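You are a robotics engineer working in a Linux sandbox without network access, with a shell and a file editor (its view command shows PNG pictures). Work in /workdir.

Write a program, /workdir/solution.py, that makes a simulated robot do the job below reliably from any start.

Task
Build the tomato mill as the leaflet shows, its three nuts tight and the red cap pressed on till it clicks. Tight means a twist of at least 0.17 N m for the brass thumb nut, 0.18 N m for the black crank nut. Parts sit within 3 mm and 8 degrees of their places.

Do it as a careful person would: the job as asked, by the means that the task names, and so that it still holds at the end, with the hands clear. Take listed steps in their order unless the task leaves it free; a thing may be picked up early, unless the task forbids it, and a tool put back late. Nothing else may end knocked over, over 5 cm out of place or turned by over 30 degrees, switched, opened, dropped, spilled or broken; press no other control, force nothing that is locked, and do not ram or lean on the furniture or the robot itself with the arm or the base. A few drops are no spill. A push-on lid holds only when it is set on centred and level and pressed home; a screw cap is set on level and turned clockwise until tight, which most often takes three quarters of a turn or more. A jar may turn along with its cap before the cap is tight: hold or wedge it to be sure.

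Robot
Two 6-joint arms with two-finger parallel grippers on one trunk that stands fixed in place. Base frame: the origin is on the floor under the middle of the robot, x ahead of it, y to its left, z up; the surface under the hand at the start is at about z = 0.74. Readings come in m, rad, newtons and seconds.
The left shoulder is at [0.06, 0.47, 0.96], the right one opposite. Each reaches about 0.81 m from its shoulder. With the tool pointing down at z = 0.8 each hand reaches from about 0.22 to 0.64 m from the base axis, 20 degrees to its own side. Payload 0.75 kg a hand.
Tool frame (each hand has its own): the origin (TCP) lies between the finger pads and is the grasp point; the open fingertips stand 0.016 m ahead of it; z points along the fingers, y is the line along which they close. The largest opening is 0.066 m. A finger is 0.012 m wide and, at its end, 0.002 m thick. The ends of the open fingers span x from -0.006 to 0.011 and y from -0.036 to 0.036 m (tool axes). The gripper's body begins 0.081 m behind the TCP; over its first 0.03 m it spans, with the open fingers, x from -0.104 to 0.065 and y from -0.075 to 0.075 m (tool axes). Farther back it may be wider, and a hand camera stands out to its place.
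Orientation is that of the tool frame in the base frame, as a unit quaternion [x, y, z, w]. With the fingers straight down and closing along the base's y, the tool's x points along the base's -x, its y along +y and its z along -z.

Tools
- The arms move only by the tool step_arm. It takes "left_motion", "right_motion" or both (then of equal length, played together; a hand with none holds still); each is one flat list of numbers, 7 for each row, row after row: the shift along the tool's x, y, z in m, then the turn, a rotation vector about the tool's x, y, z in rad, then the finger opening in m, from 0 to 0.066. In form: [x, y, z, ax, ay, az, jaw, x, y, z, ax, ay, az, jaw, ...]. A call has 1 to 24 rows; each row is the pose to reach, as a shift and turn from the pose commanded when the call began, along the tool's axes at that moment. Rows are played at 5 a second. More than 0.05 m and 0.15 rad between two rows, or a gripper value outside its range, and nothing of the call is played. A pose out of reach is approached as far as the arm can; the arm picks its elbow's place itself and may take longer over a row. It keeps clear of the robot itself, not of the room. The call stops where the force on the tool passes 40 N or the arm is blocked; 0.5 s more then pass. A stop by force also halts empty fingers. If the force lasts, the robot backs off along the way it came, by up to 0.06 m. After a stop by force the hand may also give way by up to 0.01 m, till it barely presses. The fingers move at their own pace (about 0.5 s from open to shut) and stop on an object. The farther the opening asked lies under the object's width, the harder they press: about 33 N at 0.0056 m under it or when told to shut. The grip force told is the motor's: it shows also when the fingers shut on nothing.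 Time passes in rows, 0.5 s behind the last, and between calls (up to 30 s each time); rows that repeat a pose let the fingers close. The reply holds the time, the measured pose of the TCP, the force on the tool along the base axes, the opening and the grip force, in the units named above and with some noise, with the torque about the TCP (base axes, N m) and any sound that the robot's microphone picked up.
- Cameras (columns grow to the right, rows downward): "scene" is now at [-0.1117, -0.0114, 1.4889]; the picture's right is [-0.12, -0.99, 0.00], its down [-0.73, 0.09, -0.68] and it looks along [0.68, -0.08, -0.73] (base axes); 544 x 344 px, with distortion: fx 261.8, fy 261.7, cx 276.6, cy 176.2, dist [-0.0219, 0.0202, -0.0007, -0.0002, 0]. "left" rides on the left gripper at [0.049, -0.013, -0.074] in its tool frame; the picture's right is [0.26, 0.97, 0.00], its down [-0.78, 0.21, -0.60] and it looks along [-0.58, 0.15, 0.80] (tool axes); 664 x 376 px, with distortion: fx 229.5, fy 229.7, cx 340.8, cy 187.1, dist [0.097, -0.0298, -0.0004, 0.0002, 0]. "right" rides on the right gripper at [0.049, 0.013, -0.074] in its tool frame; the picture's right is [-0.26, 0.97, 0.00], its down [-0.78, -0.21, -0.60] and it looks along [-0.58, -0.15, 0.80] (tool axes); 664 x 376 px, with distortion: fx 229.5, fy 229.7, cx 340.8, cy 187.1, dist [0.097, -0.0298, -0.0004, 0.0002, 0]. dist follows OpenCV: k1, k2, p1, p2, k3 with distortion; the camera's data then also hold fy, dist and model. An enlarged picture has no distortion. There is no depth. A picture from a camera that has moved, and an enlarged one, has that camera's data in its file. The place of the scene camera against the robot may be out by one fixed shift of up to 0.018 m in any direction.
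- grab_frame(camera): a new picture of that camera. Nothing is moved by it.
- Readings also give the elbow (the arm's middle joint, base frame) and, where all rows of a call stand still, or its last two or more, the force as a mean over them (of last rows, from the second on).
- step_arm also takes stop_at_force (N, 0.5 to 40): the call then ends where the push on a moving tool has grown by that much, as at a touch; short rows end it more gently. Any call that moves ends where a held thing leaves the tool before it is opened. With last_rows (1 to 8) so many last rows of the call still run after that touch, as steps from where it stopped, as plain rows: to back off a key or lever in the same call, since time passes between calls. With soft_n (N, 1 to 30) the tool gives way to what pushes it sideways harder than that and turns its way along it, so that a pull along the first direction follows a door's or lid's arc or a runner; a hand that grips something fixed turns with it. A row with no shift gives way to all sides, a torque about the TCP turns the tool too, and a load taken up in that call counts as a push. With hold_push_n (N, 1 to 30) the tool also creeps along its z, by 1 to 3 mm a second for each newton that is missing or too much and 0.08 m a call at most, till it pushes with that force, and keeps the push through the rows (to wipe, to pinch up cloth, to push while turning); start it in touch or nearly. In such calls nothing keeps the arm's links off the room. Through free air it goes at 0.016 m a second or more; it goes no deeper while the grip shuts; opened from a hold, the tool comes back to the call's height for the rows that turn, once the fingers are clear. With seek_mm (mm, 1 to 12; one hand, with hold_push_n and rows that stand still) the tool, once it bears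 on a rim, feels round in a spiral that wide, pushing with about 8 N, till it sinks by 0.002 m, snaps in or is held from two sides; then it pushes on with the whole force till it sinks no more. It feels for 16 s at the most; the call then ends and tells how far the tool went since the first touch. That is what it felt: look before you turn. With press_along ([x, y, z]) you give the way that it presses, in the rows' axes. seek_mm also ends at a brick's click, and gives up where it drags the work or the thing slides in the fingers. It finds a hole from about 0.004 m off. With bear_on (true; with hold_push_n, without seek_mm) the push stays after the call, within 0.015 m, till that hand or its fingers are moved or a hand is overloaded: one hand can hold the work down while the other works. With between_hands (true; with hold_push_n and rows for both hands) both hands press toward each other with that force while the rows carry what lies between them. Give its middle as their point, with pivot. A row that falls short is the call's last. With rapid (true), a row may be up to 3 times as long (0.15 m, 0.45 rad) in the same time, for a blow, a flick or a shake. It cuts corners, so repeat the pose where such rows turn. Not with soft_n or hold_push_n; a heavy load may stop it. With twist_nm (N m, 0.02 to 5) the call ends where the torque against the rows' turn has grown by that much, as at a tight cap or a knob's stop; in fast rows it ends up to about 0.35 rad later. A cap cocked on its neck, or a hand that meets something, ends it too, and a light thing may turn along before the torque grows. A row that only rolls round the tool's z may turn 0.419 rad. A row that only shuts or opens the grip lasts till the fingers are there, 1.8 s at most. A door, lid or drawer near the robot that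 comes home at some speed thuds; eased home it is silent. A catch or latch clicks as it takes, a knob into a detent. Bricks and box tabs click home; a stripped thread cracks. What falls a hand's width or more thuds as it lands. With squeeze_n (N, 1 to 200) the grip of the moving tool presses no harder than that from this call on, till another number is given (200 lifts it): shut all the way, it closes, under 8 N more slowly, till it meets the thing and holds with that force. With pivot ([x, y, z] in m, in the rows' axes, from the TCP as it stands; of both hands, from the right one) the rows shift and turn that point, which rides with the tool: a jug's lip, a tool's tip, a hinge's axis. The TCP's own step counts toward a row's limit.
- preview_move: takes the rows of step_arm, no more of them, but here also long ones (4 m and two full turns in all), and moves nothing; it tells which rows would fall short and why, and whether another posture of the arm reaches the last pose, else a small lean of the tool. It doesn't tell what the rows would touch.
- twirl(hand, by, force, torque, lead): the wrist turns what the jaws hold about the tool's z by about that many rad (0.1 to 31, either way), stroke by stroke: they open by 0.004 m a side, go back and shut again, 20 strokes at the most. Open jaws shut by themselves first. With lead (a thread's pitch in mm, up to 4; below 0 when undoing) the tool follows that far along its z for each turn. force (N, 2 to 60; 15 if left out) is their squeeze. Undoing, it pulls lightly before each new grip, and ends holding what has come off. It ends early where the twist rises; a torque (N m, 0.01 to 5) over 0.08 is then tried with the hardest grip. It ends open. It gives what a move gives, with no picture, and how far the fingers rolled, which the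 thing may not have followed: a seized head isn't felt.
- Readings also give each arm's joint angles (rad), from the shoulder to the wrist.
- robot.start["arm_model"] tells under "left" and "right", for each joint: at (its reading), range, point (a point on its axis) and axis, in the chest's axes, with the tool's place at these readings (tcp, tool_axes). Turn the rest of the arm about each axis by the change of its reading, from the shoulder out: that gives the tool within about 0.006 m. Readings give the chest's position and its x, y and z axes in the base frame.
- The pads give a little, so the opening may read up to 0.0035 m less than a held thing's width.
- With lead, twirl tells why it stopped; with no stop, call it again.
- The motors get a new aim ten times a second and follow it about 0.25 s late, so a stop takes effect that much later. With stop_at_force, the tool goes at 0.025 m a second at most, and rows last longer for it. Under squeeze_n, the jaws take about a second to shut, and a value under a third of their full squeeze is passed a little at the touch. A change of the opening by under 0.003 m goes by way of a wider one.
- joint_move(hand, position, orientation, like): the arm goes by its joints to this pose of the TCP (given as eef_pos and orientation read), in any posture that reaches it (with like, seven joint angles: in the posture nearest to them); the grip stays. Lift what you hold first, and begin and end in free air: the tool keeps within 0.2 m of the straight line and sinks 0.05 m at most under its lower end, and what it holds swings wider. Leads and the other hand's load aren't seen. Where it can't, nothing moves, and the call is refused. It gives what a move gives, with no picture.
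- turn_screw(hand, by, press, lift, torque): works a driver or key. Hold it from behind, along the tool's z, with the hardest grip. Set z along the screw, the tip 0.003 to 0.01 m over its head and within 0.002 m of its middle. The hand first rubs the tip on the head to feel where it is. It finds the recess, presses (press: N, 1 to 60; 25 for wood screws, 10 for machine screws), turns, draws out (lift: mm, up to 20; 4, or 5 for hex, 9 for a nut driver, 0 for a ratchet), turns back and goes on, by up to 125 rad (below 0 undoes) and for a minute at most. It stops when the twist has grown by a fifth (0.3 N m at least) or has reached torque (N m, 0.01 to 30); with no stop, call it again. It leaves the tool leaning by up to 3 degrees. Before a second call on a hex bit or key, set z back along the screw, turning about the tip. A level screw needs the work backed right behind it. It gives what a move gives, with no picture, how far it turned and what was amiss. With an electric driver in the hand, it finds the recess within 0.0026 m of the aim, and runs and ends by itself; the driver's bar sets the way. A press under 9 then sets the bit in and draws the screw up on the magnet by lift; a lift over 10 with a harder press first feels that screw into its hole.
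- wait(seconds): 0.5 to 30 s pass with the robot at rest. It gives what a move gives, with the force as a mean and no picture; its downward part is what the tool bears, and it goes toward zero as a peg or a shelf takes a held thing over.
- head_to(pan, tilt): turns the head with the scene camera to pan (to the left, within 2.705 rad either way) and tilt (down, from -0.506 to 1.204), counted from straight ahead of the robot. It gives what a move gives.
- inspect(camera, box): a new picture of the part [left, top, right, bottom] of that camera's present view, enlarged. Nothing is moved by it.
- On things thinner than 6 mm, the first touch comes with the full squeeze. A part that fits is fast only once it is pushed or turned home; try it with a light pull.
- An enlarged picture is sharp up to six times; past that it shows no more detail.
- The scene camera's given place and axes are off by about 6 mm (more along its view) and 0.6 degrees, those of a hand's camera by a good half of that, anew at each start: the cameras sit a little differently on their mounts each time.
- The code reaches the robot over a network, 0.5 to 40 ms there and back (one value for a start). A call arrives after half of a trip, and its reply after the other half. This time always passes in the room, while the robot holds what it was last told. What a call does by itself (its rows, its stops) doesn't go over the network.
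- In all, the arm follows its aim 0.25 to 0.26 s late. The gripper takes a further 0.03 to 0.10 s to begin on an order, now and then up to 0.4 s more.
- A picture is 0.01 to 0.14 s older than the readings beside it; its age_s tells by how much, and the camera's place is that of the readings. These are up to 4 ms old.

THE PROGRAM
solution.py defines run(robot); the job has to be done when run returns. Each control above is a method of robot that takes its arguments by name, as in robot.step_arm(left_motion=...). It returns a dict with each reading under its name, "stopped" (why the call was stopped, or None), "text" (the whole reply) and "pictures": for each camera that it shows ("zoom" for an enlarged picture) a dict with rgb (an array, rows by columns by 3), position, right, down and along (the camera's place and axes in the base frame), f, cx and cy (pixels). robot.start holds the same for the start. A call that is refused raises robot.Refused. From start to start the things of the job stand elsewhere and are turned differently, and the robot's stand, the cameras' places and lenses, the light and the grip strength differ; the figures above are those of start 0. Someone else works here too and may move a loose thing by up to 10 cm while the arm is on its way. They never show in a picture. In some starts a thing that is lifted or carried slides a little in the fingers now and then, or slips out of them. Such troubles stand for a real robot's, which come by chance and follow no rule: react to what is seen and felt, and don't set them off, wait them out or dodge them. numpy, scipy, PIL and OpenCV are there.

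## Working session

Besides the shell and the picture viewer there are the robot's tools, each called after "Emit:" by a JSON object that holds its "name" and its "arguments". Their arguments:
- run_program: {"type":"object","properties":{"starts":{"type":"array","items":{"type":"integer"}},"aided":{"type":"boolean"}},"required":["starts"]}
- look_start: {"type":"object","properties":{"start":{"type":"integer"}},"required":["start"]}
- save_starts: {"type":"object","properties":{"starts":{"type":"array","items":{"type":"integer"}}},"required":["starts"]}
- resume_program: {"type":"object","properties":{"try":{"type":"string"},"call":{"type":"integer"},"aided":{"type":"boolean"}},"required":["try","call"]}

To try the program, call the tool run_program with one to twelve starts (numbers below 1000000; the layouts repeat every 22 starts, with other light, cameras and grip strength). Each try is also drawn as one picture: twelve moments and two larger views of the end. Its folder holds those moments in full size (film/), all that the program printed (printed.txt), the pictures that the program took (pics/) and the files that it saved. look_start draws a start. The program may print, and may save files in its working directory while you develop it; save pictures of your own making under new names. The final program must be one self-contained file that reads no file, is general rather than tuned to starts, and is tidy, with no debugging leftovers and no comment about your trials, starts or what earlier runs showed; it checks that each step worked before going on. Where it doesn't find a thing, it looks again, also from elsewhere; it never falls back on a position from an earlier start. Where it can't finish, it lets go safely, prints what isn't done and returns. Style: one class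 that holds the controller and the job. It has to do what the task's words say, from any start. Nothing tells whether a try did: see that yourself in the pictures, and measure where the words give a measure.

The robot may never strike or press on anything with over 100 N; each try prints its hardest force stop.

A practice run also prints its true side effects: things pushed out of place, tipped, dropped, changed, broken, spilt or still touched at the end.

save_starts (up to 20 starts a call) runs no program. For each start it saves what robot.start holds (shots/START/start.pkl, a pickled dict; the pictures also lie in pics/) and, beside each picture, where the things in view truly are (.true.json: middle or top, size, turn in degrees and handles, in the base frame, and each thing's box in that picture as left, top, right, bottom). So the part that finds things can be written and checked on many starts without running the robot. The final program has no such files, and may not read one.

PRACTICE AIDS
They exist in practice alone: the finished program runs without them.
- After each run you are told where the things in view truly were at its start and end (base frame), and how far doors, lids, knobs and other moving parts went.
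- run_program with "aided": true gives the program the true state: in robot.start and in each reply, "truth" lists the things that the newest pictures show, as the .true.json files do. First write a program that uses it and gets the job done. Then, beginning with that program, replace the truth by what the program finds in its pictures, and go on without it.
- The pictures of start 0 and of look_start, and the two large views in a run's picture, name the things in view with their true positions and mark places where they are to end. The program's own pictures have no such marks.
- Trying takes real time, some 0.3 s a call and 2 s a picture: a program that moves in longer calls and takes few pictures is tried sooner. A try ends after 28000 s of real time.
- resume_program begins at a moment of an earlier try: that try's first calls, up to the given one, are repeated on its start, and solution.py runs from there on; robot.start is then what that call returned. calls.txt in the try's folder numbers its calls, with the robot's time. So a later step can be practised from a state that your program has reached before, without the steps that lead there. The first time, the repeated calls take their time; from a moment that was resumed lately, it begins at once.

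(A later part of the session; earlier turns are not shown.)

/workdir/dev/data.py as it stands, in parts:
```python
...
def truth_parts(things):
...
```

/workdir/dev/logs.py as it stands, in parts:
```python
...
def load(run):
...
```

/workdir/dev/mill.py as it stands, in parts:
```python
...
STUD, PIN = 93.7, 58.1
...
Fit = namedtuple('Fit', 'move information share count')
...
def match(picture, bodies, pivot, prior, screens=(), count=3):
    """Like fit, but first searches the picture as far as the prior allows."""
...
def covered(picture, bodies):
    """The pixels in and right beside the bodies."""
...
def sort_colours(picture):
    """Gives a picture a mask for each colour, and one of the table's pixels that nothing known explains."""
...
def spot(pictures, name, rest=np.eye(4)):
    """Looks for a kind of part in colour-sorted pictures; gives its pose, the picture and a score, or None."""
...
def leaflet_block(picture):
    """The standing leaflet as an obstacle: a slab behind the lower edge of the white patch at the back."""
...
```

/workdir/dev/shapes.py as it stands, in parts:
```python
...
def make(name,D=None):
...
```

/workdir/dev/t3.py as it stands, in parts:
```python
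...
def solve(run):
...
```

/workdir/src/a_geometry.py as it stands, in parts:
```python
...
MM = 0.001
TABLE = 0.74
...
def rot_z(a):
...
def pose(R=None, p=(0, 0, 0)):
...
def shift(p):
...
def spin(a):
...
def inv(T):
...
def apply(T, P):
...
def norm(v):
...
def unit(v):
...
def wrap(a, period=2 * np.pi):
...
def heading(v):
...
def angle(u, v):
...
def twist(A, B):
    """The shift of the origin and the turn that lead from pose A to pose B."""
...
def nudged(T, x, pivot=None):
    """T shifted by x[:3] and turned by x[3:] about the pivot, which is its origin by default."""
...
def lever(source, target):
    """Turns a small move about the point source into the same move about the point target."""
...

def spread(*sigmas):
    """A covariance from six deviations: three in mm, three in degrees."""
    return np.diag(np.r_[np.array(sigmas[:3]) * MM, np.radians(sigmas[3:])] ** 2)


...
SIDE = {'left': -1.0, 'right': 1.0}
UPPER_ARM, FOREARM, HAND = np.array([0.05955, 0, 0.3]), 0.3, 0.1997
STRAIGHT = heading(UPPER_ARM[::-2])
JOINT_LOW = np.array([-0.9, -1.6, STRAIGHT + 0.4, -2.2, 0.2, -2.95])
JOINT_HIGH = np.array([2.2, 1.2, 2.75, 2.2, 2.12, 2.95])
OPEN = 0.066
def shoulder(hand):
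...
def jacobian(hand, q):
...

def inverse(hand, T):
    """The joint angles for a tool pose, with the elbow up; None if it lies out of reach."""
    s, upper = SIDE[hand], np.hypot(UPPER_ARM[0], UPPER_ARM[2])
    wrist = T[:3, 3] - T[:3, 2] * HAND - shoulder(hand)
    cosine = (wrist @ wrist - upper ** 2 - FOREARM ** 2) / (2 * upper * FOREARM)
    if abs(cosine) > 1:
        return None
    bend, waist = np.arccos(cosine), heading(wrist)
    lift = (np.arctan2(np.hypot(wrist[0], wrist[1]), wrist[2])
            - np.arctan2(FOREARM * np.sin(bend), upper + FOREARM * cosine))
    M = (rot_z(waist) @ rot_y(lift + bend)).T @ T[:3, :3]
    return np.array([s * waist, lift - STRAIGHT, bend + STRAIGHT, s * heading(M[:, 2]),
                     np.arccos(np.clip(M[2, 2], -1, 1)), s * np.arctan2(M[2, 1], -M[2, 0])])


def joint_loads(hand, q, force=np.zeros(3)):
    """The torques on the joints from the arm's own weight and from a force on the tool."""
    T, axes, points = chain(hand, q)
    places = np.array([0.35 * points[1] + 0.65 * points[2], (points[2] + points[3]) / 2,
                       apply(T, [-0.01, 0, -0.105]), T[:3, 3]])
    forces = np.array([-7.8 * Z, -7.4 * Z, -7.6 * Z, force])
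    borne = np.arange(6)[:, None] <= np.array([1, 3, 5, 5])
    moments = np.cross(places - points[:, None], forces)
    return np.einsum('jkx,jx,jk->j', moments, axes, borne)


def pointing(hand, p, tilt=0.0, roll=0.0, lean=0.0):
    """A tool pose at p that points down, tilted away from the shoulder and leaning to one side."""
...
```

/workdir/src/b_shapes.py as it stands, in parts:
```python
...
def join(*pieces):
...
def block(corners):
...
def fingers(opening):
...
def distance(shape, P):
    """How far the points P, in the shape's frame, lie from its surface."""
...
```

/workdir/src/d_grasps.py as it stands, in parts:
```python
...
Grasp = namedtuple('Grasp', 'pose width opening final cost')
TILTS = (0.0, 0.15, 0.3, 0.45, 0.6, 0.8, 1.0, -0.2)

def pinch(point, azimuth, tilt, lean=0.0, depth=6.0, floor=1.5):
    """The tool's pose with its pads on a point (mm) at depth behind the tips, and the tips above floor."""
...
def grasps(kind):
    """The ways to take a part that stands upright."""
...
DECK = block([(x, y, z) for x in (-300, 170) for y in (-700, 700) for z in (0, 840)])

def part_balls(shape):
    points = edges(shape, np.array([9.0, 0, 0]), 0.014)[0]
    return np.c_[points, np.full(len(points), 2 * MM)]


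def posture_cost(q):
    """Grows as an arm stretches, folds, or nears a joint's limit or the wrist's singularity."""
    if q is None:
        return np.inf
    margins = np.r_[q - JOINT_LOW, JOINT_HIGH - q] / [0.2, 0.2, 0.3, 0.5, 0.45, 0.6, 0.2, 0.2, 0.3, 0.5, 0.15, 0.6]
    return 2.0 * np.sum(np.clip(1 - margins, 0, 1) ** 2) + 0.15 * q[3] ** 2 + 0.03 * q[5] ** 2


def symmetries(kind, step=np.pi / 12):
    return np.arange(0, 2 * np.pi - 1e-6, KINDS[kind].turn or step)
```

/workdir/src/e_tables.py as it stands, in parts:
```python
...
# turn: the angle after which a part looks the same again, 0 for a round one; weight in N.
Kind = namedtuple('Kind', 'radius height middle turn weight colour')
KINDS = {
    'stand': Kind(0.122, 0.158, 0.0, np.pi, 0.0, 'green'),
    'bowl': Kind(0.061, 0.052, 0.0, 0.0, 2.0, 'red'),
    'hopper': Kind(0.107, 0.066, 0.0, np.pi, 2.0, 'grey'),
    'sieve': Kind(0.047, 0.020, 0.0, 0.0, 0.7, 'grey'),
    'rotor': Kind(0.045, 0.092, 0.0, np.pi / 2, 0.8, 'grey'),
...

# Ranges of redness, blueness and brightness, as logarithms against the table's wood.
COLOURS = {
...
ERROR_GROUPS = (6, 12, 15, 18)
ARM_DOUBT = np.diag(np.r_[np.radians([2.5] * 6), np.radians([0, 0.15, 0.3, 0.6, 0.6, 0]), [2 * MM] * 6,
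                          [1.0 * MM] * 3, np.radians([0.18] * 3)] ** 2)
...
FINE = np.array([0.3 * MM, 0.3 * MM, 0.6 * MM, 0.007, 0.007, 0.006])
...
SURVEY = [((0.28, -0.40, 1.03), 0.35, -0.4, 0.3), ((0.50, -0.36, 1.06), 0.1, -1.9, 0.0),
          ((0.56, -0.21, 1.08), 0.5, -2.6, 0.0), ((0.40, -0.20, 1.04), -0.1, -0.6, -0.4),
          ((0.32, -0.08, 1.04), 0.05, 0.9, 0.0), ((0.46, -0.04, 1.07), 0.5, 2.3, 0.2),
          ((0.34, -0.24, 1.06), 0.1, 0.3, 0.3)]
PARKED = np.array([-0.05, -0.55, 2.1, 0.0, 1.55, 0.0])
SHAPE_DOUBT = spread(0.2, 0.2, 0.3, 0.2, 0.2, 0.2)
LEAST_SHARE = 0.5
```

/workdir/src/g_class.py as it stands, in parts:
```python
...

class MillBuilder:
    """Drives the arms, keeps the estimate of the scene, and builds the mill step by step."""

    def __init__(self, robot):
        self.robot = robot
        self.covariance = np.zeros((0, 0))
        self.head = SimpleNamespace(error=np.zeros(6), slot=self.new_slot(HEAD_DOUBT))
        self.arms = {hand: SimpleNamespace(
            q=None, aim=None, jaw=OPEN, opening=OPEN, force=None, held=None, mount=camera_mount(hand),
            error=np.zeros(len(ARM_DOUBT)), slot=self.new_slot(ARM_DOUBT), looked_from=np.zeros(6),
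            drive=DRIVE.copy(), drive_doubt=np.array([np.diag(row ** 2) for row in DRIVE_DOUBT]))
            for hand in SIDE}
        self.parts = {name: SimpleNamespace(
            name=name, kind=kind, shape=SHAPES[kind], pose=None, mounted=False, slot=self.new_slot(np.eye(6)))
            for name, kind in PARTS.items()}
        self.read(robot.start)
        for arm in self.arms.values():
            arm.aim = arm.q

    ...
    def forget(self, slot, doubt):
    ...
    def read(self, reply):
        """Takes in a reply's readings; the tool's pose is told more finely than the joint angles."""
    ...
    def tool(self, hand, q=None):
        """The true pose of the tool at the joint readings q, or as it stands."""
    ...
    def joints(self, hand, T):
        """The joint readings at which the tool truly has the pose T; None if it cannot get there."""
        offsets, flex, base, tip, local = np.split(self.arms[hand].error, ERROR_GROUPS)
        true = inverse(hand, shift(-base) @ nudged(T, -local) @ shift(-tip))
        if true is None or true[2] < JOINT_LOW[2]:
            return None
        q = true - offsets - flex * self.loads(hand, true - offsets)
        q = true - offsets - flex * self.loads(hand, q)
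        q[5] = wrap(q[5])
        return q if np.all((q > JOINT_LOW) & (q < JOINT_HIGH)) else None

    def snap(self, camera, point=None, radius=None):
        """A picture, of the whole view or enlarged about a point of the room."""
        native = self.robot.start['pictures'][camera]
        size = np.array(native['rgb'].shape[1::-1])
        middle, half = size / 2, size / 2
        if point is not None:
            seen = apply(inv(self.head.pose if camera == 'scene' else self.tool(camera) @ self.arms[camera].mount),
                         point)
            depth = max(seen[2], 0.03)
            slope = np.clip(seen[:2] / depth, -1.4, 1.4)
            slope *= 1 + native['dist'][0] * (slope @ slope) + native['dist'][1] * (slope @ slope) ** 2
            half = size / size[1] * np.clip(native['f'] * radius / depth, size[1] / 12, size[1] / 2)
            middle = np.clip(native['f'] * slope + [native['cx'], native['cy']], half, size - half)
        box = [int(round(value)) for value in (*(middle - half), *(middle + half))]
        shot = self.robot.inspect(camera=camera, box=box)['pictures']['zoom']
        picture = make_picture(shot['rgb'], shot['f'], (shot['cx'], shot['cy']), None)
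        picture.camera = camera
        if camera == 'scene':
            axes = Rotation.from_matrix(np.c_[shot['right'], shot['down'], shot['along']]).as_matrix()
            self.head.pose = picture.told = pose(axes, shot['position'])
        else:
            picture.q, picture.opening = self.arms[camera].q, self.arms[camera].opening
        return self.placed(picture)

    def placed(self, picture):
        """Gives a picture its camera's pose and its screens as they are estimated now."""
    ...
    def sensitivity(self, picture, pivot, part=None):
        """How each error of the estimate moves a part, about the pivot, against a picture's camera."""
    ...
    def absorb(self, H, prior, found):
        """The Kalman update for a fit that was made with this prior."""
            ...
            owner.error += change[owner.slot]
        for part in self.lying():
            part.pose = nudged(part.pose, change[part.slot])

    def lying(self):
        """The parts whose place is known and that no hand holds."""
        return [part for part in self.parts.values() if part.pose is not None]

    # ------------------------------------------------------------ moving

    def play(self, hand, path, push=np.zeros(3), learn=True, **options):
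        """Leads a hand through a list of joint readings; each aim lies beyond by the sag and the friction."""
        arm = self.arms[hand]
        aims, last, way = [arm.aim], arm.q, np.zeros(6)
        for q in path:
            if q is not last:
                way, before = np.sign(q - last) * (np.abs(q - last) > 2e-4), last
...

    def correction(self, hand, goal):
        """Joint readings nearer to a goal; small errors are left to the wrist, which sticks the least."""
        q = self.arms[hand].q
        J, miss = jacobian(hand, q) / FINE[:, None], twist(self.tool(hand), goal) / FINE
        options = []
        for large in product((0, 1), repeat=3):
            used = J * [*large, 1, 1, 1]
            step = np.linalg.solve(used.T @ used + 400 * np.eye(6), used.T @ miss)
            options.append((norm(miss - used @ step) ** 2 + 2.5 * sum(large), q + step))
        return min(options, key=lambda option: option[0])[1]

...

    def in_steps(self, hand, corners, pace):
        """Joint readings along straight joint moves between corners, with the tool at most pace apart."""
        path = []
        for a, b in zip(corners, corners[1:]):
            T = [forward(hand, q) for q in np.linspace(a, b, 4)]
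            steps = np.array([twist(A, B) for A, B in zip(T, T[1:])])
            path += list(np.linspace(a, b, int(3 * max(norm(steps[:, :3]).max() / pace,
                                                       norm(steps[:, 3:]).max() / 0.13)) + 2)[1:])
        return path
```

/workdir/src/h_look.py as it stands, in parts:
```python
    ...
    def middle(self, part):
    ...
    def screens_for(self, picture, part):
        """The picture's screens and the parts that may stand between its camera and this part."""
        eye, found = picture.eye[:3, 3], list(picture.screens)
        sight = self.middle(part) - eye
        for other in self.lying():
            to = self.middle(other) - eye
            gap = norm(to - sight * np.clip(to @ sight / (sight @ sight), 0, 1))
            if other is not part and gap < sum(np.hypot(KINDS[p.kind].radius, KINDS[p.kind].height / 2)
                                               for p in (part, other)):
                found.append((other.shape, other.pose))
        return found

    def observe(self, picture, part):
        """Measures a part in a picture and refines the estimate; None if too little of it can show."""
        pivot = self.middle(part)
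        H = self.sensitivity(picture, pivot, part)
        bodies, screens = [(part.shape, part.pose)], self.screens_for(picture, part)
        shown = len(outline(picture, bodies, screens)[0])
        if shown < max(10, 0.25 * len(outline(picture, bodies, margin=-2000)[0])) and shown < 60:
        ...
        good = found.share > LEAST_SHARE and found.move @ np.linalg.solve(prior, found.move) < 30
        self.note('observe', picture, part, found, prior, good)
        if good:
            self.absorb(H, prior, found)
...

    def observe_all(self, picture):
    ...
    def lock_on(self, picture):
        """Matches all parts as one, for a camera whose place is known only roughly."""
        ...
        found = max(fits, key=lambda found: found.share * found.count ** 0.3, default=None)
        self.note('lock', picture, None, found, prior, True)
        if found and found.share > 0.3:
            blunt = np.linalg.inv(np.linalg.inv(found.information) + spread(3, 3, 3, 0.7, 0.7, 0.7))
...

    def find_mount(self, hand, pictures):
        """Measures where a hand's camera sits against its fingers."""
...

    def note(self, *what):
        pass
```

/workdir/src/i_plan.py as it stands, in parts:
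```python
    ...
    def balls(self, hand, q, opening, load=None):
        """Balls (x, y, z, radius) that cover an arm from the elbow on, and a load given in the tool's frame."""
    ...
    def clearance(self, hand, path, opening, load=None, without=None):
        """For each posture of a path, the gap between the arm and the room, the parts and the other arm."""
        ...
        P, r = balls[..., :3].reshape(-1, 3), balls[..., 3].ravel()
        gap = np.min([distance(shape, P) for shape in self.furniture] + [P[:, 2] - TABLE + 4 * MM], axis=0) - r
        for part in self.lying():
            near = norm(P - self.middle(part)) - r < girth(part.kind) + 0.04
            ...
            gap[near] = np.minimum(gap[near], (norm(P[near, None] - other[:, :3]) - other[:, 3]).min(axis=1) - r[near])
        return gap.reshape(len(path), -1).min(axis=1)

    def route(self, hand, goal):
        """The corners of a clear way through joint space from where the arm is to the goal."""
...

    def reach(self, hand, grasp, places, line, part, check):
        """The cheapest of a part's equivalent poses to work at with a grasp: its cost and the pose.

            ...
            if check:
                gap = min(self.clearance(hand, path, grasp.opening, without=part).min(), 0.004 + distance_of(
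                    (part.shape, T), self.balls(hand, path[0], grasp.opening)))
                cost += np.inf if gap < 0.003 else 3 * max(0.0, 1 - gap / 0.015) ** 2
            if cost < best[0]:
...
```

```bash
cd /workdir; python - <<'EOF'
def edit(p,*pairs):
    s=open(p).read()
    for a,b in zip(pairs[::2],pairs[1::2]):
        assert a in s,(p,a)
        s=s.replace(a,b)
    open(p,'w').write(s)
edit('src/i_plan.py',
"""        gap = np.min([distance(shape, P) for shape in self.furniture] + [P[:, 2] - TABLE + 4 * MM], axis=0) - r
""","""        gap = np.min([distance(shape, P) for shape in self.furniture] + [P[:, 2] - TABLE], axis=0) - r
""",
"return gap.reshape(len(path), -1).min(axis=1)","return (gap * nimbleness(r)).reshape(len(path), -1).min(axis=1)",
"""                gap = min(self.clearance(hand, path, grasp.opening, without=part).min(), 0.004 + distance_of(
                    (part.shape, T), self.balls(hand, path[0], grasp.opening)))
""","""                balls = self.balls(hand, path[0], grasp.opening)
                gap = (distance(part.shape, apply(inv(T), balls[:, :3])) - balls[:, 3]) * nimbleness(balls[:, 3])
                gap = min(gap.min(), self.clearance(hand, path, grasp.opening, without=part).min())
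""","gap < 0.003","gap < 0.004")
edit('src/d_grasps.py',"np.full(len(points), 2 * MM)]","np.full(len(points), 6 * MM)]",
"TILTS = (0.0, 0.15, 0.3, 0.45, 0.6, 0.8, 1.0, -0.2)","Transfer = namedtuple('Transfer', 'cost hand grasp turn')\nTILTS = (0.0, 0.15, 0.3, 0.45, 0.6, 0.7, 0.8, 0.9, -0.2)\nSTAND_OFF, LIFT = 0.055, [0.04]",
"def part_balls(",'''def nimbleness(radius):
    """The gaps round the fingertips' small balls count for more: they are led more closely."""
    return np.clip(6 * MM / radius, 1, 5)


def part_balls(''',"def symmetries(",'''def girth(kind):
    return np.hypot(KINDS[kind].radius, KINDS[kind].height / 2)


def symmetries(''')
edit('src/a_geometry.py',"UPPER_ARM, FOREARM","OTHER = {'left': 'right', 'right': 'left'}\nUPPER_ARM, FOREARM")
edit('src/h_look.py',"""gap < sum(np.hypot(KINDS[p.kind].radius, KINDS[p.kind].height / 2)
                                               for p in (part, other)):""","gap < girth(part.kind) + girth(other.kind):",
"        self.note('observe', picture, part, found, prior, good)\n","",
"        self.note('lock', picture, None, found, prior, True)\n","",
"""    def note(self, *what):
        pass

""","""    def tie(self, part, support, doubt):
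        \"\"\"Lets a part share the errors of the part that it sits on.\"\"\"
        A = lever(support.pose[:3, 3], part.pose[:3, 3])
        self.covariance[part.slot] = A @ self.covariance[support.slot]
        self.covariance[:, part.slot] = self.covariance[:, support.slot] @ A.T
        self.covariance[part.slot, part.slot] += doubt

    def lay(self, part, T, doubt):
        \"\"\"Notes that a part stands on the table at about the pose T, give or take doubt (mm).\"\"\"
        part.pose = pose(rot_z(heading(T[:3, 0])), [*T[:2, 3], TABLE])
        self.forget(part.slot, spread(doubt, doubt, 0.2, 0.1, 0.1, min(doubt, 4) if KINDS[part.kind].turn else 0.1))

    def scan_table(self):
        \"\"\"Enlarged head pictures that cover the table, sorted by colour, with the known parts struck out.\"\"\"
        self.read(self.robot.head_to(pan=0.0, tilt=0.87))
        pictures = [self.snap('scene', np.array([0.47, y, TABLE]), 0.22) for y in (0.36, 0.0, -0.38)]
        for picture in pictures:
            picture.screens = [(part.shape, part.pose) for part in self.lying()]
            sort_colours(picture)
        return pictures

    def discover(self, part, pictures):
        \"\"\"Searches colour-sorted pictures for a part and takes it into the estimate.\"\"\"
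        found = spot(pictures, part.kind)
        if found is None or found[2] < LEAST_SCORE:
            return False
        self.lay(part, found[0], 30)
        for picture in pictures:
            picture.unexplained &= ~covered(picture, [(part.shape, part.pose)])
        H = self.sensitivity(found[1], self.middle(part), part)
        self.absorb(H, H @ self.covariance @ H.T + SHAPE_DOUBT,
                    Fit(np.zeros(6), np.linalg.inv(spread(3, 3, 3, 2, 2, 2)), 1, 1))
        return True

    def survey(self):
        \"\"\"Finds the parts with the head, then learns both arms' errors by looking at them from all over.\"\"\"
        for hand in SIDE:
            self.follow(hand, [self.arms[hand].q, PARKED])
        tiles = self.scan_table()
        for part in sorted(self.parts.values(), key=lambda part: -KINDS[part.kind].radius):
            self.discover(part, tiles)
        whole, pictures = self.snap('scene'), []
        for hand, arm in self.arms.items():
            seen = []
            for place, *angles in SURVEY:
                self.follow(hand, [arm.q, self.joints(hand, pointing(hand, place * np.array([1, SIDE[hand], 1]), *angles))])
                seen.append(self.snap(hand))
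            self.follow(hand, [arm.q, PARKED])
            self.find_mount(hand, seen)
            locked = 0
            for picture in (seen[i] for i in (6, 3, 4, 5, 2, 1, 0)):
                locked += locked < 3 and self.lock_on(self.placed(picture))
                if locked:
                    self.observe_all(picture)
            pictures += seen
            self.loosen(hand)
        # A second pass, from the first one's result, is free of its errors of linearisation.
        for arm in self.arms.values():
            self.forget(arm.slot, np.diag(np.diag(ARM_DOUBT) * np.r_[[0.1] * 6, [1] * 18]))
        for part in self.lying():
            self.lay(part, part.pose, 3)
        for picture in pictures:
            self.observe_all(picture)
        sort_colours(self.placed(whole))
        self.furniture.append(leaflet_block(whole))

    def look_at(self, hand, part, margin=0.012):
        \"\"\"Measures a part in an enlarged picture of a hand's camera.\"\"\"
        return self.observe(self.snap(hand, self.middle(part), girth(part.kind) + margin), part)

    def measure_held(self, hand, picture):
        \"\"\"Measures how the part sits in the fingers; False if it does not show there.\"\"\"
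        arm, fits = self.arms[hand], []
        view = SimpleNamespace(**{**vars(picture), 'eye': arm.mount})
        body, screens = (arm.held.part.shape, arm.held.pose), [(fingers(picture.opening), np.eye(4))]
        for prior in HELD_DOUBTS:
            fits.append(match(view, [body], PADS, prior, screens))
            if len(fits) > 1 and fits[-1].share > 0.75:
                break
        best = max(enumerate(fits), key=lambda pair: pair[1].share - 0.04 * pair[0])[1]
        if best.share > LEAST_SHARE:
            arm.held.pose = nudged(arm.held.pose, best.move, PADS)
        return best.share > LEAST_SHARE

""")
edit('src/e_tables.py',"np.radians([2.5] * 6)","np.radians([1, 1, 1, 2.5, 2.5, 2.5])",
"LEAST_SHARE = 0.5","""HELD_DOUBTS = [spread(0.7, 0.4, 0.5, 0.4, 0.6, 0.4), spread(2, 0.6, 2, 3, 5, 2), spread(6, 1, 6, 8, 15, 5)]
PADS = np.array([0, 0, 9 * MM])
LEAST_SHARE, LEAST_SCORE = 0.5, 0.35
RAISED = np.array([0, -0.08, 1.46, 0, 1.6, 0])

# Where each part goes, in mm: the part that it is placed by, and its place on that one; how far above that
# place it first meets something, how far above it is clear of the mill, and the points that have to mate.
Seat = namedtuple('Seat', 'support place entry clear points')
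CENTRE, HOLES = [(0, 0, 0)], np.array([(STUD, 0, 0), (-STUD, 0, 0)])
SEATS = {
    'bowl': Seat('stand', (0, 0, 13), 5, 50, CENTRE),
    'hopper': Seat('stand', (0, 0, 71.9), 22.8, 60, HOLES + (0, 0, 63.3)),
    'sieve': Seat('hopper', (0, 0, 2.9), 9, 85, CENTRE),
    'rotor': Seat('sieve', (0, 0, 2.3), 18, 85, CENTRE),
    'bridge': Seat('stand', (0, 0, 137.7), 20.3, 55, HOLES),
    'first brass nut': Seat('stand', (STUD, 0, 147.3), 10.7, 35, CENTRE),
    'second brass nut': Seat('stand', (-STUD, 0, 147.3), 10.7, 35, CENTRE),
    'crank': Seat('rotor', (0, 0, 71.9), 20.1, 45, CENTRE),
    'black nut': Seat('rotor', (0, 0, 80.7), 11.3, 35, CENTRE),
    'grip': Seat('crank', (PIN, 0, 8.8), 46.1, 65, CENTRE),
    'cap': Seat('crank', (PIN, 0, 45.6), 9.3, 30, CENTRE),
}""")
edit('src/g_class.py',"        self.read(robot.start)\n","        self.furniture = [DECK]\n        self.lenses = robot.start['pictures']\n        self.read(robot.start)\n",
"self.robot.start['pictures'][camera]","self.lenses[camera]",
"class MillBuilder:",'''class Trouble(Exception):
    """A step did not go as it should."""


class MillBuilder:''')
s=open('src/g_class.py').read()
i=s.index("    # ------------------------------------------------------------ moving")
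open('src/g_class.py','w').write(s[:i]); t=s[i:]
i=t.index("    def correction"); j=t.index("    def in_steps")
t=t[:i]+t[j:].rstrip('\n')+'''

    def run_through(self, hand, path, **options):
        """Plays a path that should meet nothing."""
        reply = self.play(hand, path + path[-1:], **options)
        if reply['stopped']:
            raise Trouble('the %s arm was stopped: %s' % (hand, reply['stopped']))

    def follow(self, hand, corners):
        self.run_through(hand, self.in_steps(hand, corners, 0.025 if self.arms[hand].held else 0.04))

    def reachable(self, hand, T):
        q = self.joints(hand, T)
        if q is None:
            raise Trouble('the %s arm cannot reach %s' % (hand, T[:3, 3].round(3)))
        return q

    def travel(self, hand, goal):
        """Takes the tool to a pose by a planned way, with the other arm out of the way."""
        self.follow(hand, self.route(hand, self.reachable(hand, goal)))

    def park(self, hand):
        if np.abs(self.arms[hand].q - PARKED).max() > 0.1:
            self.follow(hand, self.route(hand, PARKED))

    def line(self, hand, goal, pace):
        """Joint readings that lead the tool straight to a pose."""
        start = self.tool(hand)
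        way = twist(start, goal)
        count = int(max(norm(way[:3]) / pace, norm(way[3:]) / 0.08)) + 1
        return [self.reachable(hand, nudged(start, way * (i + 1) / count)) for i in range(count)]

    def glide(self, hand, goal, pace=0.01, **options):
        self.run_through(hand, self.line(hand, goal, pace), **options)

    def loosen(self, hand):
        """Rocks every joint a little, which teaches the controller their friction."""
        for sign in (1, 1, -1, -1, 1, -1):
            self.play(hand, [self.arms[hand].q + sign * 0.008 * np.array([1, 1, -1, 1, 1, 1])] * 2)

    def miss(self, hand, goal, points):
        """How far the tool is off a goal, in units of the finest steps, and how the joints change that.

        It is counted at points given in the tool's frame, and as a turn."""
        T = self.tool(hand)
        A = np.vstack([lever(T[:3, 3], p)[:3] / FINE[:3, None] / len(points) ** 0.5 for p in apply(T, points)]
                      + [np.eye(6)[3:] / FINE[3:, None]])
        return A @ twist(T, goal), A @ jacobian(hand, self.arms[hand].q + self.arms[hand].error[:6])

    def correction(self, hand, goal, points):
        """Joint readings nearer to a goal; small errors are left to the wrist, which sticks the least."""
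        miss, J = self.miss(hand, goal, points)
        options = []
        for large in product((0, 1), repeat=3):
            used = J * [*large, 1, 1, 1]
            step = np.linalg.solve(used.T @ used + 400 * np.eye(6), used.T @ miss)
            options.append((norm(miss - used @ step) ** 2 + 2.5 * sum(large), self.arms[hand].q + step))
        return min(options, key=lambda option: option[0])[1]

    def settle(self, hand, goal, slack, points=(PADS,)):
        """Brings the tool to a nearby pose in free air, within slack times the finest steps it can make."""
        for _ in range(8):
            if np.abs(self.miss(hand, goal, points)[0]).max() < slack:
                return
            self.play(hand, [self.correction(hand, goal, points)] * 2)

    def set_jaw(self, hand, opening):
        self.arms[hand].jaw = float(np.clip(opening, 0, OPEN))
        return self.read(self.robot.step_arm(**{hand + '_motion': [0, 0, 0, 0, 0, 0, self.arms[hand].jaw]}))

'''
open('src/j_move.py','w').write(t)
EOF
cat > src/k_hands.py <<'EOF'
    # ------------------------------------------------------------ taking and placing

    def pick(self, part, hand, grasp):
        """Takes a part and lifts it."""
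        arm = self.arms[hand]
        self.park(OTHER[hand])
        self.set_jaw(hand, grasp.opening)
        self.travel(hand, part.pose @ grasp.pose @ shift(-STAND_OFF * Z))
        expected = part.pose
        if not self.look_at(hand, part, 0.02) or norm(twist(expected, part.pose)[:3]) > 0.008:
            raise Moved('the %s is not where it was' % part.name)
        self.observe_all(self.snap(hand))
        self.glide(hand, part.pose @ grasp.pose @ shift(-0.02 * Z))
        if not self.look_at(hand, part):
            raise Moved('the %s is not where it was' % part.name)
        self.settle(hand, part.pose @ grasp.pose @ shift(-0.012 * Z), 4)
        self.glide(hand, part.pose @ grasp.pose, 0.004)
        self.settle(hand, part.pose @ grasp.pose, 2.5)
        self.set_jaw(hand, 0)
        if not grasp.width - 0.005 < arm.opening < grasp.width + 0.004:
            raise Trouble('the fingers closed to %.4f m on the %s' % (arm.opening, part.name))
        # Closing centres the part between the pads and turns a flat one along them.
        seen, planned = inv(self.tool(hand)) @ part.pose, inv(grasp.pose)
        move = twist(planned @ shift(apply(grasp.pose, PADS)), seen @ shift(apply(grasp.pose, PADS)))
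        arm.held = SimpleNamespace(part=part, pose=nudged(planned, move * [1, 0, 1, 0, 1, 0], PADS), width=arm.opening)
        part.pose, part.mounted = None, False
        self.glide(hand, shift(LIFT[0] * Z) @ self.tool(hand), 0.006)

    def let_go(self, hand, opening):
        """Opens the fingers; gives the pose at which they left the part."""
        arm = self.arms[hand]
        T = self.tool(hand) @ arm.held.pose
        self.set_jaw(hand, opening)
        arm.held = None
        return T

    def withdraw(self, hand):
        self.glide(hand, self.tool(hand) @ shift(-STAND_OFF * Z), 0.007)

    def look_at_held(self, hand):
        held = self.arms[hand].held
        kind = KINDS[held.part.kind]
        picture = self.snap(hand, apply(self.tool(hand) @ held.pose, [kind.middle, 0, kind.height / 2]),
                            girth(held.part.kind) + 0.015)
        if not self.measure_held(hand, picture):
            raise Trouble('the %s does not show in the fingers' % held.part.name)
        return picture

    def over(self, hand, target, height):
        """The tool's pose that holds its part at a height above a target."""
        return shift(height * Z) @ target @ inv(self.arms[hand].held.pose)

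    def height(self, hand, target):
        return (self.tool(hand) @ self.arms[hand].held.pose)[2, 3] - target[2, 3]

    def put_down(self, hand, target, opening):
        """Stands the held part on the table."""
        part = self.arms[hand].held.part
        self.travel(hand, self.over(hand, target, LIFT[0]))
        self.look_at_held(hand)
        self.glide(hand, self.over(hand, target, 0.003), 0.006)
        self.glide(hand, self.over(hand, target, -0.001), 0.002, push=-1.0 * Z, learn=False)
        self.lay(part, self.let_go(hand, opening), 2)
        self.withdraw(hand)
        if not self.look_at(hand, part):
            raise Moved('the %s did not stay where it was put' % part.name)

    def seat(self, part):
        """The pose in which a part belongs in the mill."""
        seat = SEATS[part.name]
        support = self.parts[seat.support].pose
        yaw = heading((self.parts['stand'].pose if part.kind == 'rotor' else support)[:3, 0])
        return pose(rot_z(yaw), support[:3, 3] + rot_z(yaw) @ np.array(seat.place) * MM)

    def look_at_seat(self, hand):
        """Measures the held part and the mill beneath it."""
        part = self.arms[hand].held.part
        close = self.look_at_held(hand)
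        pictures = [close] if girth(part.kind) > 0.04 else [self.snap(hand), close]
        for picture in pictures:
            for other in self.lying():
                if other.mounted:
                    self.observe(picture, other)

    def insert(self, hand, turn):
        """Lowers the held part into its seat."""
        part = self.arms[hand].held.part
        seat = SEATS[part.name]
        entry = seat.entry * MM

        def goal(height):
            return self.over(hand, self.seat(part) @ turn, height)

        self.travel(hand, goal(seat.clear * MM))
        self.look_at_seat(hand)
        self.glide(hand, goal(entry + 0.008), 0.005)
        self.look_at_seat(hand)
        points = apply(self.arms[hand].held.pose, np.array(seat.points) * MM)
        self.settle(hand, goal(entry + 0.004), 2.5, points)
        self.settle(hand, goal(entry + 0.002), 1.5, points)
        return goal, points

EOF
cat > src/m_job.py <<'EOF'
    # ------------------------------------------------------------ the job

    def free_spots(self, part, keep_off=()):
        """Places on the table with room for a part, outside the discs (centre, radius) of keep_off."""
        kind = KINDS[part.kind]
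        radius = kind.radius + kind.middle
        P = np.array([(x, y, TABLE) for x in np.arange(0.215 + radius, 0.62, 0.02) for y in np.arange(-0.6, 0.57, 0.02)])
        room = np.min([distance(shape, P + 0.005 * Z) for shape in self.furniture]
                      + [norm(P[:, :2] - centre[:2]) - size for centre, size in keep_off], axis=0)
        for other in self.lying():
            if other is not part:
                low, high = footprint(other.kind, other.pose)
                room = np.minimum(room, gap_to_line(P[:, :2], low, high) - KINDS[other.kind].half_width)
        return P[room > radius + 0.02], room[room > radius + 0.02] - radius


EOF
./build.sh
```

```text
(no output)
```

```bash
cd /workdir; cat > dev/ed.py <<'EOF'
def edit(p,*pairs):
    p='/workdir/src/'+p if '/' not in p else p
    s=open(p).read()
    for a,b in zip(pairs[::2],pairs[1::2]):
        assert s.count(a)==1,(p,s.count(a),a)
        s=s.replace(a,b)
    open(p,'w').write(s)
def between(p,a,b,new):
    """replace from the start of a up to (not including) b; b=None: to the end"""
    p='/workdir/src/'+p if '/' not in p else p
    s=open(p).read(); i=s.index(a); j=len(s) if b is None else s.index(b,i+1)
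    open(p,'w').write(s[:i]+new+s[j:])
EOF
python - <<'EOF'
import sys; sys.path.insert(0,'dev')
from ed import *
between('a_geometry.py','def inverse(','def joint_loads','''def inverse(hand, T):
    """The joint angles for one or many tool poses, with the elbow up; NaN where they lie out of reach."""
    s, upper = SIDE[hand], np.hypot(UPPER_ARM[0], UPPER_ARM[2])
    x, y, z = np.moveaxis(T[..., :3, 3] - T[..., :3, 2] * HAND - shoulder(hand), -1, 0)
    cosine = (x * x + y * y + z * z - upper ** 2 - FOREARM ** 2) / (2 * upper * FOREARM)
    bend, waist = np.arccos(np.where(np.abs(cosine) < 1, cosine, np.nan)), np.arctan2(y, x)
    lift = np.arctan2(np.hypot(x, y), z) - np.arctan2(FOREARM * np.sin(bend), upper + FOREARM * cosine)
    cw, sw, cp, sp = np.cos(waist), np.sin(waist), np.cos(lift + bend), np.sin(lift + bend)
    forearm = np.stack([cw * cp, sw * cp, -sp, -sw, cw, 0 * cw, cw * sp, sw * sp, cp], axis=-1)
    M = forearm.reshape(*np.shape(x), 3, 3) @ T[..., :3, :3]
    return np.stack([s * waist, lift - STRAIGHT, bend + STRAIGHT, s * np.arctan2(M[..., 1, 2], M[..., 0, 2]),
                     np.arccos(np.clip(M[..., 2, 2], -1, 1)), s * np.arctan2(M[..., 2, 1], -M[..., 2, 0])], axis=-1)


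''')
edit('a_geometry.py','STRAIGHT + 0.4','STRAIGHT + 0.3','def spread(','''def gap_to_line(P, a, b):
    """How far the points P lie from the stretch between a and b."""
    t = np.clip(((P - a) * (b - a)).sum(axis=-1) / (norm(b - a) ** 2 + 1e-12), 0, 1)
    return norm(P - a - t[..., None] * (b - a))


def spread(''')
edit('g_class.py','if true is None or true[2] < JOINT_LOW[2]:','if np.isnan(true).any():')
edit('h_look.py','''        sight = self.middle(part) - eye
        for other in self.lying():
            to = self.middle(other) - eye
            gap = norm(to - sight * np.clip(to @ sight / (sight @ sight), 0, 1))
''','''        for other in self.lying():
            gap = gap_to_line(self.middle(other), eye, self.middle(part))
''')
between('d_grasps.py','def posture_cost','def girth','''def posture_cost(q):
    """Grows as an arm stretches, folds, or nears a joint's limit or the wrist's singularity."""
    margins = np.concatenate([q - JOINT_LOW, JOINT_HIGH - q], axis=-1)
    cost = 2.0 * np.sum(np.clip(1 - margins / EASY_MARGINS, 0, 1) ** 2, axis=-1)
    return np.where(np.all(margins > 0.06, axis=-1), cost + 0.15 * q[..., 3] ** 2 + 0.03 * q[..., 5] ** 2, np.inf)


def spine(kind, T):
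    """The ends of the line along a part's footprint; the footprint lies within half_width of it."""
    kind = KINDS[kind]
    return [(T @ [kind.middle + s * (kind.radius - kind.half_width), 0, 0, 1])[..., :2] for s in (1, -1)]


''')
edit('d_grasps.py','STAND_OFF, LIFT','EASY_MARGINS = np.array([0.2, 0.2, 0.45, 0.5, 0.45, 0.6, 0.2, 0.2, 0.3, 0.5, 0.15, 0.6])\nSTAND_OFF, LIFT',
'''def symmetries(kind, step=np.pi / 12):
    return np.arange(0, 2 * np.pi - 1e-6, KINDS[kind].turn or step)''','''def spins(period):
    """Turns about z in steps of period, or all round if that is 0."""
    return np.array([spin(a) for a in np.arange(0, 2 * np.pi - 1e-6, period or np.pi / 12)])''')
between('e_tables.py',"Kind = namedtuple","# Ranges of","""Kind = namedtuple('Kind', 'radius half_width height middle turn weight colour')
KINDS = {
    'stand': Kind(0.122, 0.068, 0.158, 0.0, np.pi, 0.0, 'green'),
    'bowl': Kind(0.061, 0.061, 0.052, 0.0, 0.0, 2.0, 'red'),
    'hopper': Kind(0.107, 0.074, 0.066, 0.0, np.pi, 2.0, 'grey'),
    'sieve': Kind(0.047, 0.047, 0.020, 0.0, 0.0, 0.7, 'grey'),
    'rotor': Kind(0.045, 0.045, 0.092, 0.0, np.pi / 2, 0.8, 'grey'),
    'bridge': Kind(0.107, 0.014, 0.010, 0.0, np.pi, 1.0, 'green'),
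    'crank': Kind(0.041, 0.011, 0.055, 0.028, 2 * np.pi, 0.5, 'green'),
    'grip': Kind(0.013, 0.013, 0.036, 0.0, 0.0, 0.1, 'brown'),
    'brass': Kind(0.013, 0.013, 0.013, 0.0, 0.0, 0.2, 'yellow'),
    'black': Kind(0.014, 0.014, 0.014, 0.0, 0.0, 0.1, 'black'),
    'cap': Kind(0.009, 0.009, 0.014, 0.0, 0.0, 0.05, 'red'),
}

""")
between('i_plan.py','    def reach(',None,'''    def ease(self, hand, places, ways, heights):
        """Postures and their cost for each place of a part and each of the grasps ways.

        The hand has to come from the stand-off and to hold the part at the given heights above its place."""
        T = places[..., None, :, :] @ np.array([grasp.pose for grasp in ways])
        T = np.stack([T, T @ shift(-STAND_OFF * Z)] + [shift(height * Z) @ T for height in heights], axis=-3)
        offsets, flex, base, tip, _ = np.split(self.arms[hand].error, ERROR_GROUPS)
        paths = inverse(hand, shift(-base) @ T @ shift(-tip)) - offsets - flex * joint_loads(hand, RAISED)
        return paths, posture_cost(paths).max(axis=-1)

    def crowding(self, hand, path, opening, part, T):
        """The cost of the room that a hand lacks along a path that begins at a part with the pose T."""
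        balls = self.balls(hand, path[0], opening)
        own = (distance(part.shape, apply(inv(T), balls[:, :3])) - balls[:, 3]) * nimbleness(balls[:, 3])
        gap = min(own.min(), self.clearance(hand, path, opening, without=part).min())
        return np.inf if gap < 0.004 else 3 * max(0.0, 1 - gap / 0.015) ** 2

    def transfer(self, part, source, target, heights, final):
        """The best way for one hand to carry a part from one pose to another, or None."""
        ways, period = [grasp for grasp in grasps(part.kind) if grasp.final or not final], KINDS[part.kind].turn
        ends, options, best = (source @ spins(period), target @ spins(period * final)), [], None
        for hand in SIDE:
            eased = self.ease(hand, ends[0], ways, LIFT), self.ease(hand, ends[1], ways, heights)
            options += [(grasp.cost + sum(cost[:, i].min() for _, cost in eased), hand, grasp,
                         [(paths[:, i], cost[:, i]) for paths, cost in eased]) for i, grasp in enumerate(ways)]
        for hope, hand, grasp, eased in sorted(options, key=lambda option: option[0]):
            if hope >= (best.cost if best else np.inf):
                break
            total, chosen = grasp.cost, []
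            for places, (paths, costs) in zip(ends, eased):
                least, place = np.inf, None
                for i in np.argsort(costs):
                    if costs[i] < least and total < np.inf:
                        cost = costs[i] + self.crowding(hand, paths[i], grasp.opening, part, places[i])
                        least, place = (cost, places[i]) if cost < least else (least, place)
                total, chosen = total + least, chosen + [place]
            if total < (best.cost if best else np.inf):
                best = Transfer(total, hand, grasp._replace(pose=inv(source) @ chosen[0] @ grasp.pose),
                                inv(target) @ chosen[1] @ inv(chosen[0]) @ source)
        return best

    def gap_to(self, part, a, b):
        """How far a part's footprint lies from the stretches between the points a and b."""
        points = np.linspace(*spine(part.kind, part.pose), 7)
        return np.min([gap_to_line(p, a, b) for p in points], axis=0) - KINDS[part.kind].half_width

    def stand_sweep(self, goals):
        """The stand's spine at some moments of its way to one or many goals."""
        now = self.parts['stand'].pose
        return [spine('stand', now + t * (goals - now)) for t in np.linspace(0, 1, 5)]

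    def in_the_way(self, part, goals):
        """Whether a part lies where the stand has to pass, or too near its goal to be taken from there."""
        sweep = self.stand_sweep(goals)
        gaps = [self.gap_to(part, a, b) - KINDS['stand'].half_width for a, b in sweep]
        moves = norm(sweep[0][0] - sweep[-1][0]) + norm(sweep[0][1] - sweep[-1][1]) > 0.012
        return moves & (np.min(gaps, axis=0) < 0.012)

    def choose_site(self):
        """The pose for the stand, as near as may be, where the arms can turn all three nuts from above."""
        now = self.parts['stand'].pose
        goals = np.array([shift([x, y, 0]) @ now @ spin(a) for x in np.arange(-26, 9) * 0.01
                          for y in np.arange(-26, 27) * 0.01 for a in np.arange(-8, 9) * 0.1])
        goals = goals[(workability(goals) > 0.012) & (np.min(spine('stand', goals), axis=0)[:, 0] > 0.27)]
        cost = sum(norm((goals - now) @ [s * STUD * MM, 0, 0, 1]) for s in (1, -1))
        for part in self.lying():
            if part.kind != 'stand':
                cost += self.in_the_way(part, goals) * (0.06 + 1.5 * KINDS[part.kind].half_width)
        return goals[cost.argmin()]

    def choose_spot(self, part, site):
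        """A free place on the table to which a part can be moved, and from which it can be mounted if possible."""
        kind, seat = KINDS[part.kind], SEATS[part.name]
        radius = kind.radius + kind.middle
        spots = np.array([shift([x, y, TABLE]) for x in np.arange(0.215 + radius, 0.62, 0.025)
                          for y in np.arange(-0.6, 0.57, 0.025)])
        P = spots[:, :2, 3]
        room = np.min([distance(shape, spots[:, :3, 3] + 0.01 * Z) for shape in self.furniture]
                      + [gap_to_line(P, a, b) - KINDS['stand'].half_width - 0.01 for a, b in self.stand_sweep(site)]
                      + [gap_to_line(P, *spine(other.kind, other.pose)) - KINDS[other.kind].half_width
                         for other in self.lying() if other is not part], axis=0) - radius
        spots, room = spots[room > 0.012], room[room > 0.012]
        ways, goal = grasps(part.kind), site @ shift(built_place(part.name))
        own, final = np.array([grasp.cost for grasp in ways]), np.array([grasp.final for grasp in ways])
        give, take = [], []
        for hand in SIDE:
            there = own + self.ease(hand, spots[:, None] @ spins(np.pi / 4), ways, LIFT)[1].min(axis=1)
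            give.append((there + self.ease(hand, part.pose @ spins(kind.turn), ways, LIFT)[1].min(axis=0)).min(axis=1))
            cost = there + self.ease(hand, goal @ spins(kind.turn), ways, [seat.clear * MM])[1].min(axis=0)
            take.append(cost[:, final].min(axis=1))
        apart = norm(spots[:, :2, 3] - goal[:2, 3])
        extra = 2 * np.maximum(0, 1 - room / 0.04) + 2 * np.maximum(0, 1 - (norm(spots - site)[:, :2].sum(1)) / 0.1)
        extra = 2 * np.maximum(0, 1 - room / 0.04) + 2 * norm(spots[:, :2, 3] - part.pose[:2, 3])
        hope = np.min(give, axis=0) + np.minimum(np.min(take, axis=0), 12 + 20 * apart) + extra
        best, tried = (np.inf, None, None), []
        for i in np.argsort(hope):
            if hope[i] + 0.1 * len(tried) >= best[0] or len(tried) == 30:
                break
            if all(norm(spots[i, :3, 3] - other) > 0.04 for other in tried):
                tried.append(spots[i, :3, 3])
                first = self.transfer(part, part.pose, spots[i], LIFT, False)
                if first:
                    second = self.transfer_into_mill(part, spots[i] @ first.turn, site)
                    cost = first.cost + (second.cost if second else 12 + 20 * apart[i]) + extra[i]
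                    best = (cost, first, spots[i] @ first.turn) if cost < best[0] else best
        if best[1] is None:
            raise Trouble('there is no way to move the %s' % part.name)
        return best[1:]

    def transfer_into_mill(self, part, source, site):
        """Plans a part's mounting with the stand at a site and all earlier parts in their places."""
        order = list(self.parts.values())
        earlier = {other.name: other.pose for other in order[:order.index(part)] if not other.mounted}
        earlier['stand'] = self.parts['stand'].pose
        for name in earlier:
            self.parts[name].pose = site @ shift(built_place(name))
        found = self.transfer(part, source, site @ shift(built_place(part.name)), [SEATS[part.name].clear * MM], True)
        for name, T in earlier.items():
            self.parts[name].pose = T
        return found

    def choose_drag(self, site):
        """The best next pull on one of the stand's posts toward a site: hand, grasp and the shift."""
        stand, best = self.parts['stand'], (np.inf, None)
        for s in (1, -1):
            post = shift([s * STUD * MM, 0, 0])
            left = ((site - stand.pose) @ post)[:3, 3]
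            by = left * min(1.0, 0.1 / (norm(left) + 1e-9))
            ways = [Grasp(post @ pinch((0, 0, height), azimuth, tilt, depth=10), 0.0148, 0.036, False,
                          (height - 45) / 50 + (tilt - 0.75) ** 2)
                    for height in (50, 75) for azimuth in np.arange(24) * np.pi / 12 for tilt in (0.65, 0.8, 0.95)]
            places = np.array([shift(t * by) @ stand.pose for t in (0, 0.33, 0.67, 1.1)])
            for hand in SIDE:
                paths, costs = self.ease(hand, places, ways, [])
                costs = costs.max(axis=0) + [grasp.cost for grasp in ways] - 8 * norm(left) / max(
                    norm((site - stand.pose) @ [k * STUD * MM, 0, 0, 1]) for k in (1, -1))
                for i in np.argsort(costs):
                    if costs[i] < best[0]:
                        cost = costs[i] + self.crowding(hand, np.vstack(paths[:, i]), 0.036, stand, stand.pose)
                        best = (cost, (hand, ways[i], by)) if cost < best[0] else best
        if best[1] is None:
            raise Trouble('no hand can pull the stand')
        return best[1]

''')
edit('i_plan.py','''        extra = 2 * np.maximum(0, 1 - room / 0.04) + 2 * np.maximum(0, 1 - (norm(spots - site)[:, :2].sum(1)) / 0.1)
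''','')
s=open('src/e_tables.py').read().rstrip('\n')+'''


def built_place(name):
    """Where a part belongs in the stand's frame, with the crank along its x."""
    return np.array(SEATS[name].place) * MM + built_place(SEATS[name].support) if name in SEATS else np.zeros(3)


def workability(sites):
    """The reach that is to spare, for one or many poses of the stand.

    Each nut needs one arm straight above it, and the other arm has to get at the crank."""
    ranges = np.array([[norm((sites @ [x * MM, 0, 0, 1])[..., :2] - shoulder(hand)[:2]) for hand in SIDE]
                       for x in (0, STUD, -STUD)])
    return np.minimum(0.552 - ranges.min(axis=1).max(axis=0), 0.70 - ranges[0].max(axis=0))


'''
open('src/e_tables.py','w').write(s)
edit('g_class.py','class MillBuilder:','''class Moved(Trouble):
    """A part is not where it was thought to be."""


class MillBuilder:''')
EOF
cat > src/m_job.py <<'EOF'
    # ------------------------------------------------------------ the job

    def move_aside(self, part, site):
        """Moves a part to a better place on the table."""
        plan, spot = self.choose_spot(part, site)
        self.pick(part, plan.hand, plan.grasp)
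        self.put_down(plan.hand, spot, plan.grasp.opening)

    def drag_stand(self, site):
        """Pulls the stand some way toward a site by one of its posts."""
        stand = self.parts['stand']
        hand, grasp, by = self.choose_drag(site)
        self.take_hold(stand, hand, grasp)
        start, post = self.tool(hand), apply(stand.pose @ grasp.pose, PADS)
        self.run_through(hand, self.line(hand, shift(by) @ start, 0.005), push=STAND_FRICTION * unit(by), learn=False)
        self.play(hand, [self.arms[hand].q] * 2, learn=False)
        moved = (self.tool(hand) - start)[:3, 3] * [1, 1, 0]
        self.set_jaw(hand, grasp.opening)
        # The far post stays about where it was.
        lever_arm = 2 * (post - stand.pose[:3, 3])
        turn = wrap(heading(lever_arm + moved) - heading(lever_arm))
        self.lay(stand, nudged(stand.pose, np.r_[moved, 0, 0, turn], post), 8)
        self.withdraw(hand)
        self.regain(stand, hand)

    def position_stand(self):
        """Brings the stand within both arms' reach, after moving what lies in its way."""
        stand = self.parts['stand']
        site = self.choose_site()
        for _ in range(16):
            if workability(stand.pose) > 0:
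                stand.mounted = True
                return
            blocking = [part for part in self.lying() if part is not stand and self.in_the_way(part, site)]
            if blocking:
                self.move_aside(blocking[0], site)
            else:
                self.drag_stand(site)
        raise Trouble('the stand does not come within reach')

    def fetch(self, part):
        """Takes a part in a grasp that it can be mounted with, by way of the table if need be."""
        for moves in range(4):
            plan = self.transfer(part, part.pose, self.seat(part), [SEATS[part.name].clear * MM], True)
            if plan and (plan.cost < 8 or moves):
                self.pick(part, plan.hand, plan.grasp)
                return plan
            self.move_aside(part, self.parts['stand'].pose)
        raise Trouble('there is no way to bring the %s to the mill' % part.name)

    def pair_nuts(self):
        """Gives each stud the brass nut that lies nearer to it."""
        nuts = [part for part in self.parts.values() if part.kind == 'brass']
        seats = [self.seat(nut) for nut in nuts]
        if (nuts[0].pose - nuts[1].pose)[1, 3] * (seats[0] - seats[1])[1, 3] < 0:
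            nuts[0].pose, nuts[1].pose, nuts[0].slot, nuts[1].slot = nuts[1].pose, nuts[0].pose, nuts[1].slot, nuts[0].slot

EOF
./build.sh; cat > dev/p1.py <<'EOF'
from data import *
import time
START=pickle.load(open('/workdir/shots/0/start.pkl','rb'))
class Sim(MillBuilder):
    def __init__(s,n):
        super().__init__(SimpleNamespace(start=START)); s.out=[]
        T=json.load(open(glob.glob(f'/workdir/shots/{n}/pics/*scene*.true.json')[0]))['things']; tp=truth_parts(T)
        for part in s.parts.values():
            c=[i for i,(k,G) in enumerate(tp) if k==part.kind]
            part.pose=tp.pop(c[0])[1] if c else shift([0.52,-0.5,TABLE])
        for h in SIDE: s.arms[h].q=PARKED
        s.furniture.append(block([(x,y,z) for x in (690,800) for y in(-300,300) for z in (740,1020)]))
    def go(s,h,T):
        q=s.reachable(h,T); r=s.route(h,q); s.arms[h].q=q
    def take_hold(s,part,h,g):
        o=OTHER[h]; s.route(o,PARKED); s.arms[o].q=PARKED; s.arms[h].opening=g.opening
        s.go(h,part.pose@g.pose@shift(-STAND_OFF*Z))
    def pick(s,part,h,g):
        s.take_hold(part,h,g); s.arms[h].q=s.reachable(h,shift(LIFT[0]*Z)@part.pose@g.pose); s.arms[h].held=SimpleNamespace(part=part,pose=inv(g.pose)); part.pose=None
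        s.out.append('%s%.1f'%(h[0],angle((inv(g.pose))[:3,2],-Z)))
    def put_down(s,h,T,o,up=LIFT[0]):
        a=s.arms[h]; s.go(h,s.over(h,T,up)); a.q=s.reachable(h,s.over(h,T,0)@shift(-STAND_OFF*Z)); a.held.part.pose=T; 
        if up==LIFT[0]: s.out[-1]+='[%s>%d,%d]'%(a.held.part.kind[:3],T[0,3]*100,T[1,3]*100)
        a.held=None
    def drag_stand(s,site):
        st=s.parts['stand']; h,g,by=s.choose_drag(site); s.take_hold(st,h,g); post=apply(st.pose@g.pose,PADS); L=2*(post-st.pose[:3,3])
        s.arms[h].q=s.reachable(h,shift(by)@st.pose@g.pose@shift(-STAND_OFF*Z))
        st.pose=nudged(st.pose,np.r_[by,0,0,wrap(heading(L+by)-heading(L))],post); s.out.append('DRAG%s%d'%(h[0],norm(by)*100))
for n in [int(a) for a in sys.argv[1:]] or range(20):
    m=Sim(n); t0=time.process_time()
    try:
        a=m.parts['stand'].pose; m.position_stand(); b=m.parts['stand'].pose
        m.out.append('(%d,%d,%d>%d,%d,%d) |'%(*(a[:2,3]*100),np.degrees(heading(a[:,0])),*(b[:2,3]*100),np.degrees(heading(b[:,0]))))
        m.pair_nuts()
        for name in SEATS:
            part=m.parts[name]; plan=m.fetch(part); m.put_down(plan.hand,m.seat(part)@plan.turn,0,SEATS[name].clear*MM); part.mounted=True; m.out[-1]+=':%s%.0f'%(part.kind[:3],plan.cost)
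    except Trouble as e: m.out.append('FAIL '+str(e))
    print(n,' '.join(m.out),'%.0fs'%(time.process_time()-t0),flush=True)
EOF
cd dev; python p1.py 0 1 2
```

```text
0 r0.2[bri>54,-57] DRAGl9 (45,-9,-96>41,-10,-62) | l0.7:bow1 r0.6:hop1 l0.0[sie>26,7] l0.2[sie>48,7] l0.2[sie>26,5] l0.0[sie>26,5] FAIL there is no way to bring the sieve to the mill 17s
1 DRAGr6 (46,-14,-75>41,-11,-60) | r0.3:bow0 r0.4:hop0 l0.0[sie>28,7] l0.0[sie>38,10] l0.0[sie>26,2] l0.0[sie>31,7] FAIL there is no way to bring the sieve to the mill 14s
2 l0.0[bra>27,5] DRAGl9 (45,-6,93>42,-10,125) | l0.7:bow1 r0.4:hop0 l0.0[sie>36,10] l0.0[sie>36,10] l0.0[sie>36,10] l0.0[sie>36,10] FAIL there is no way to bring the sieve to the mill 8s
```

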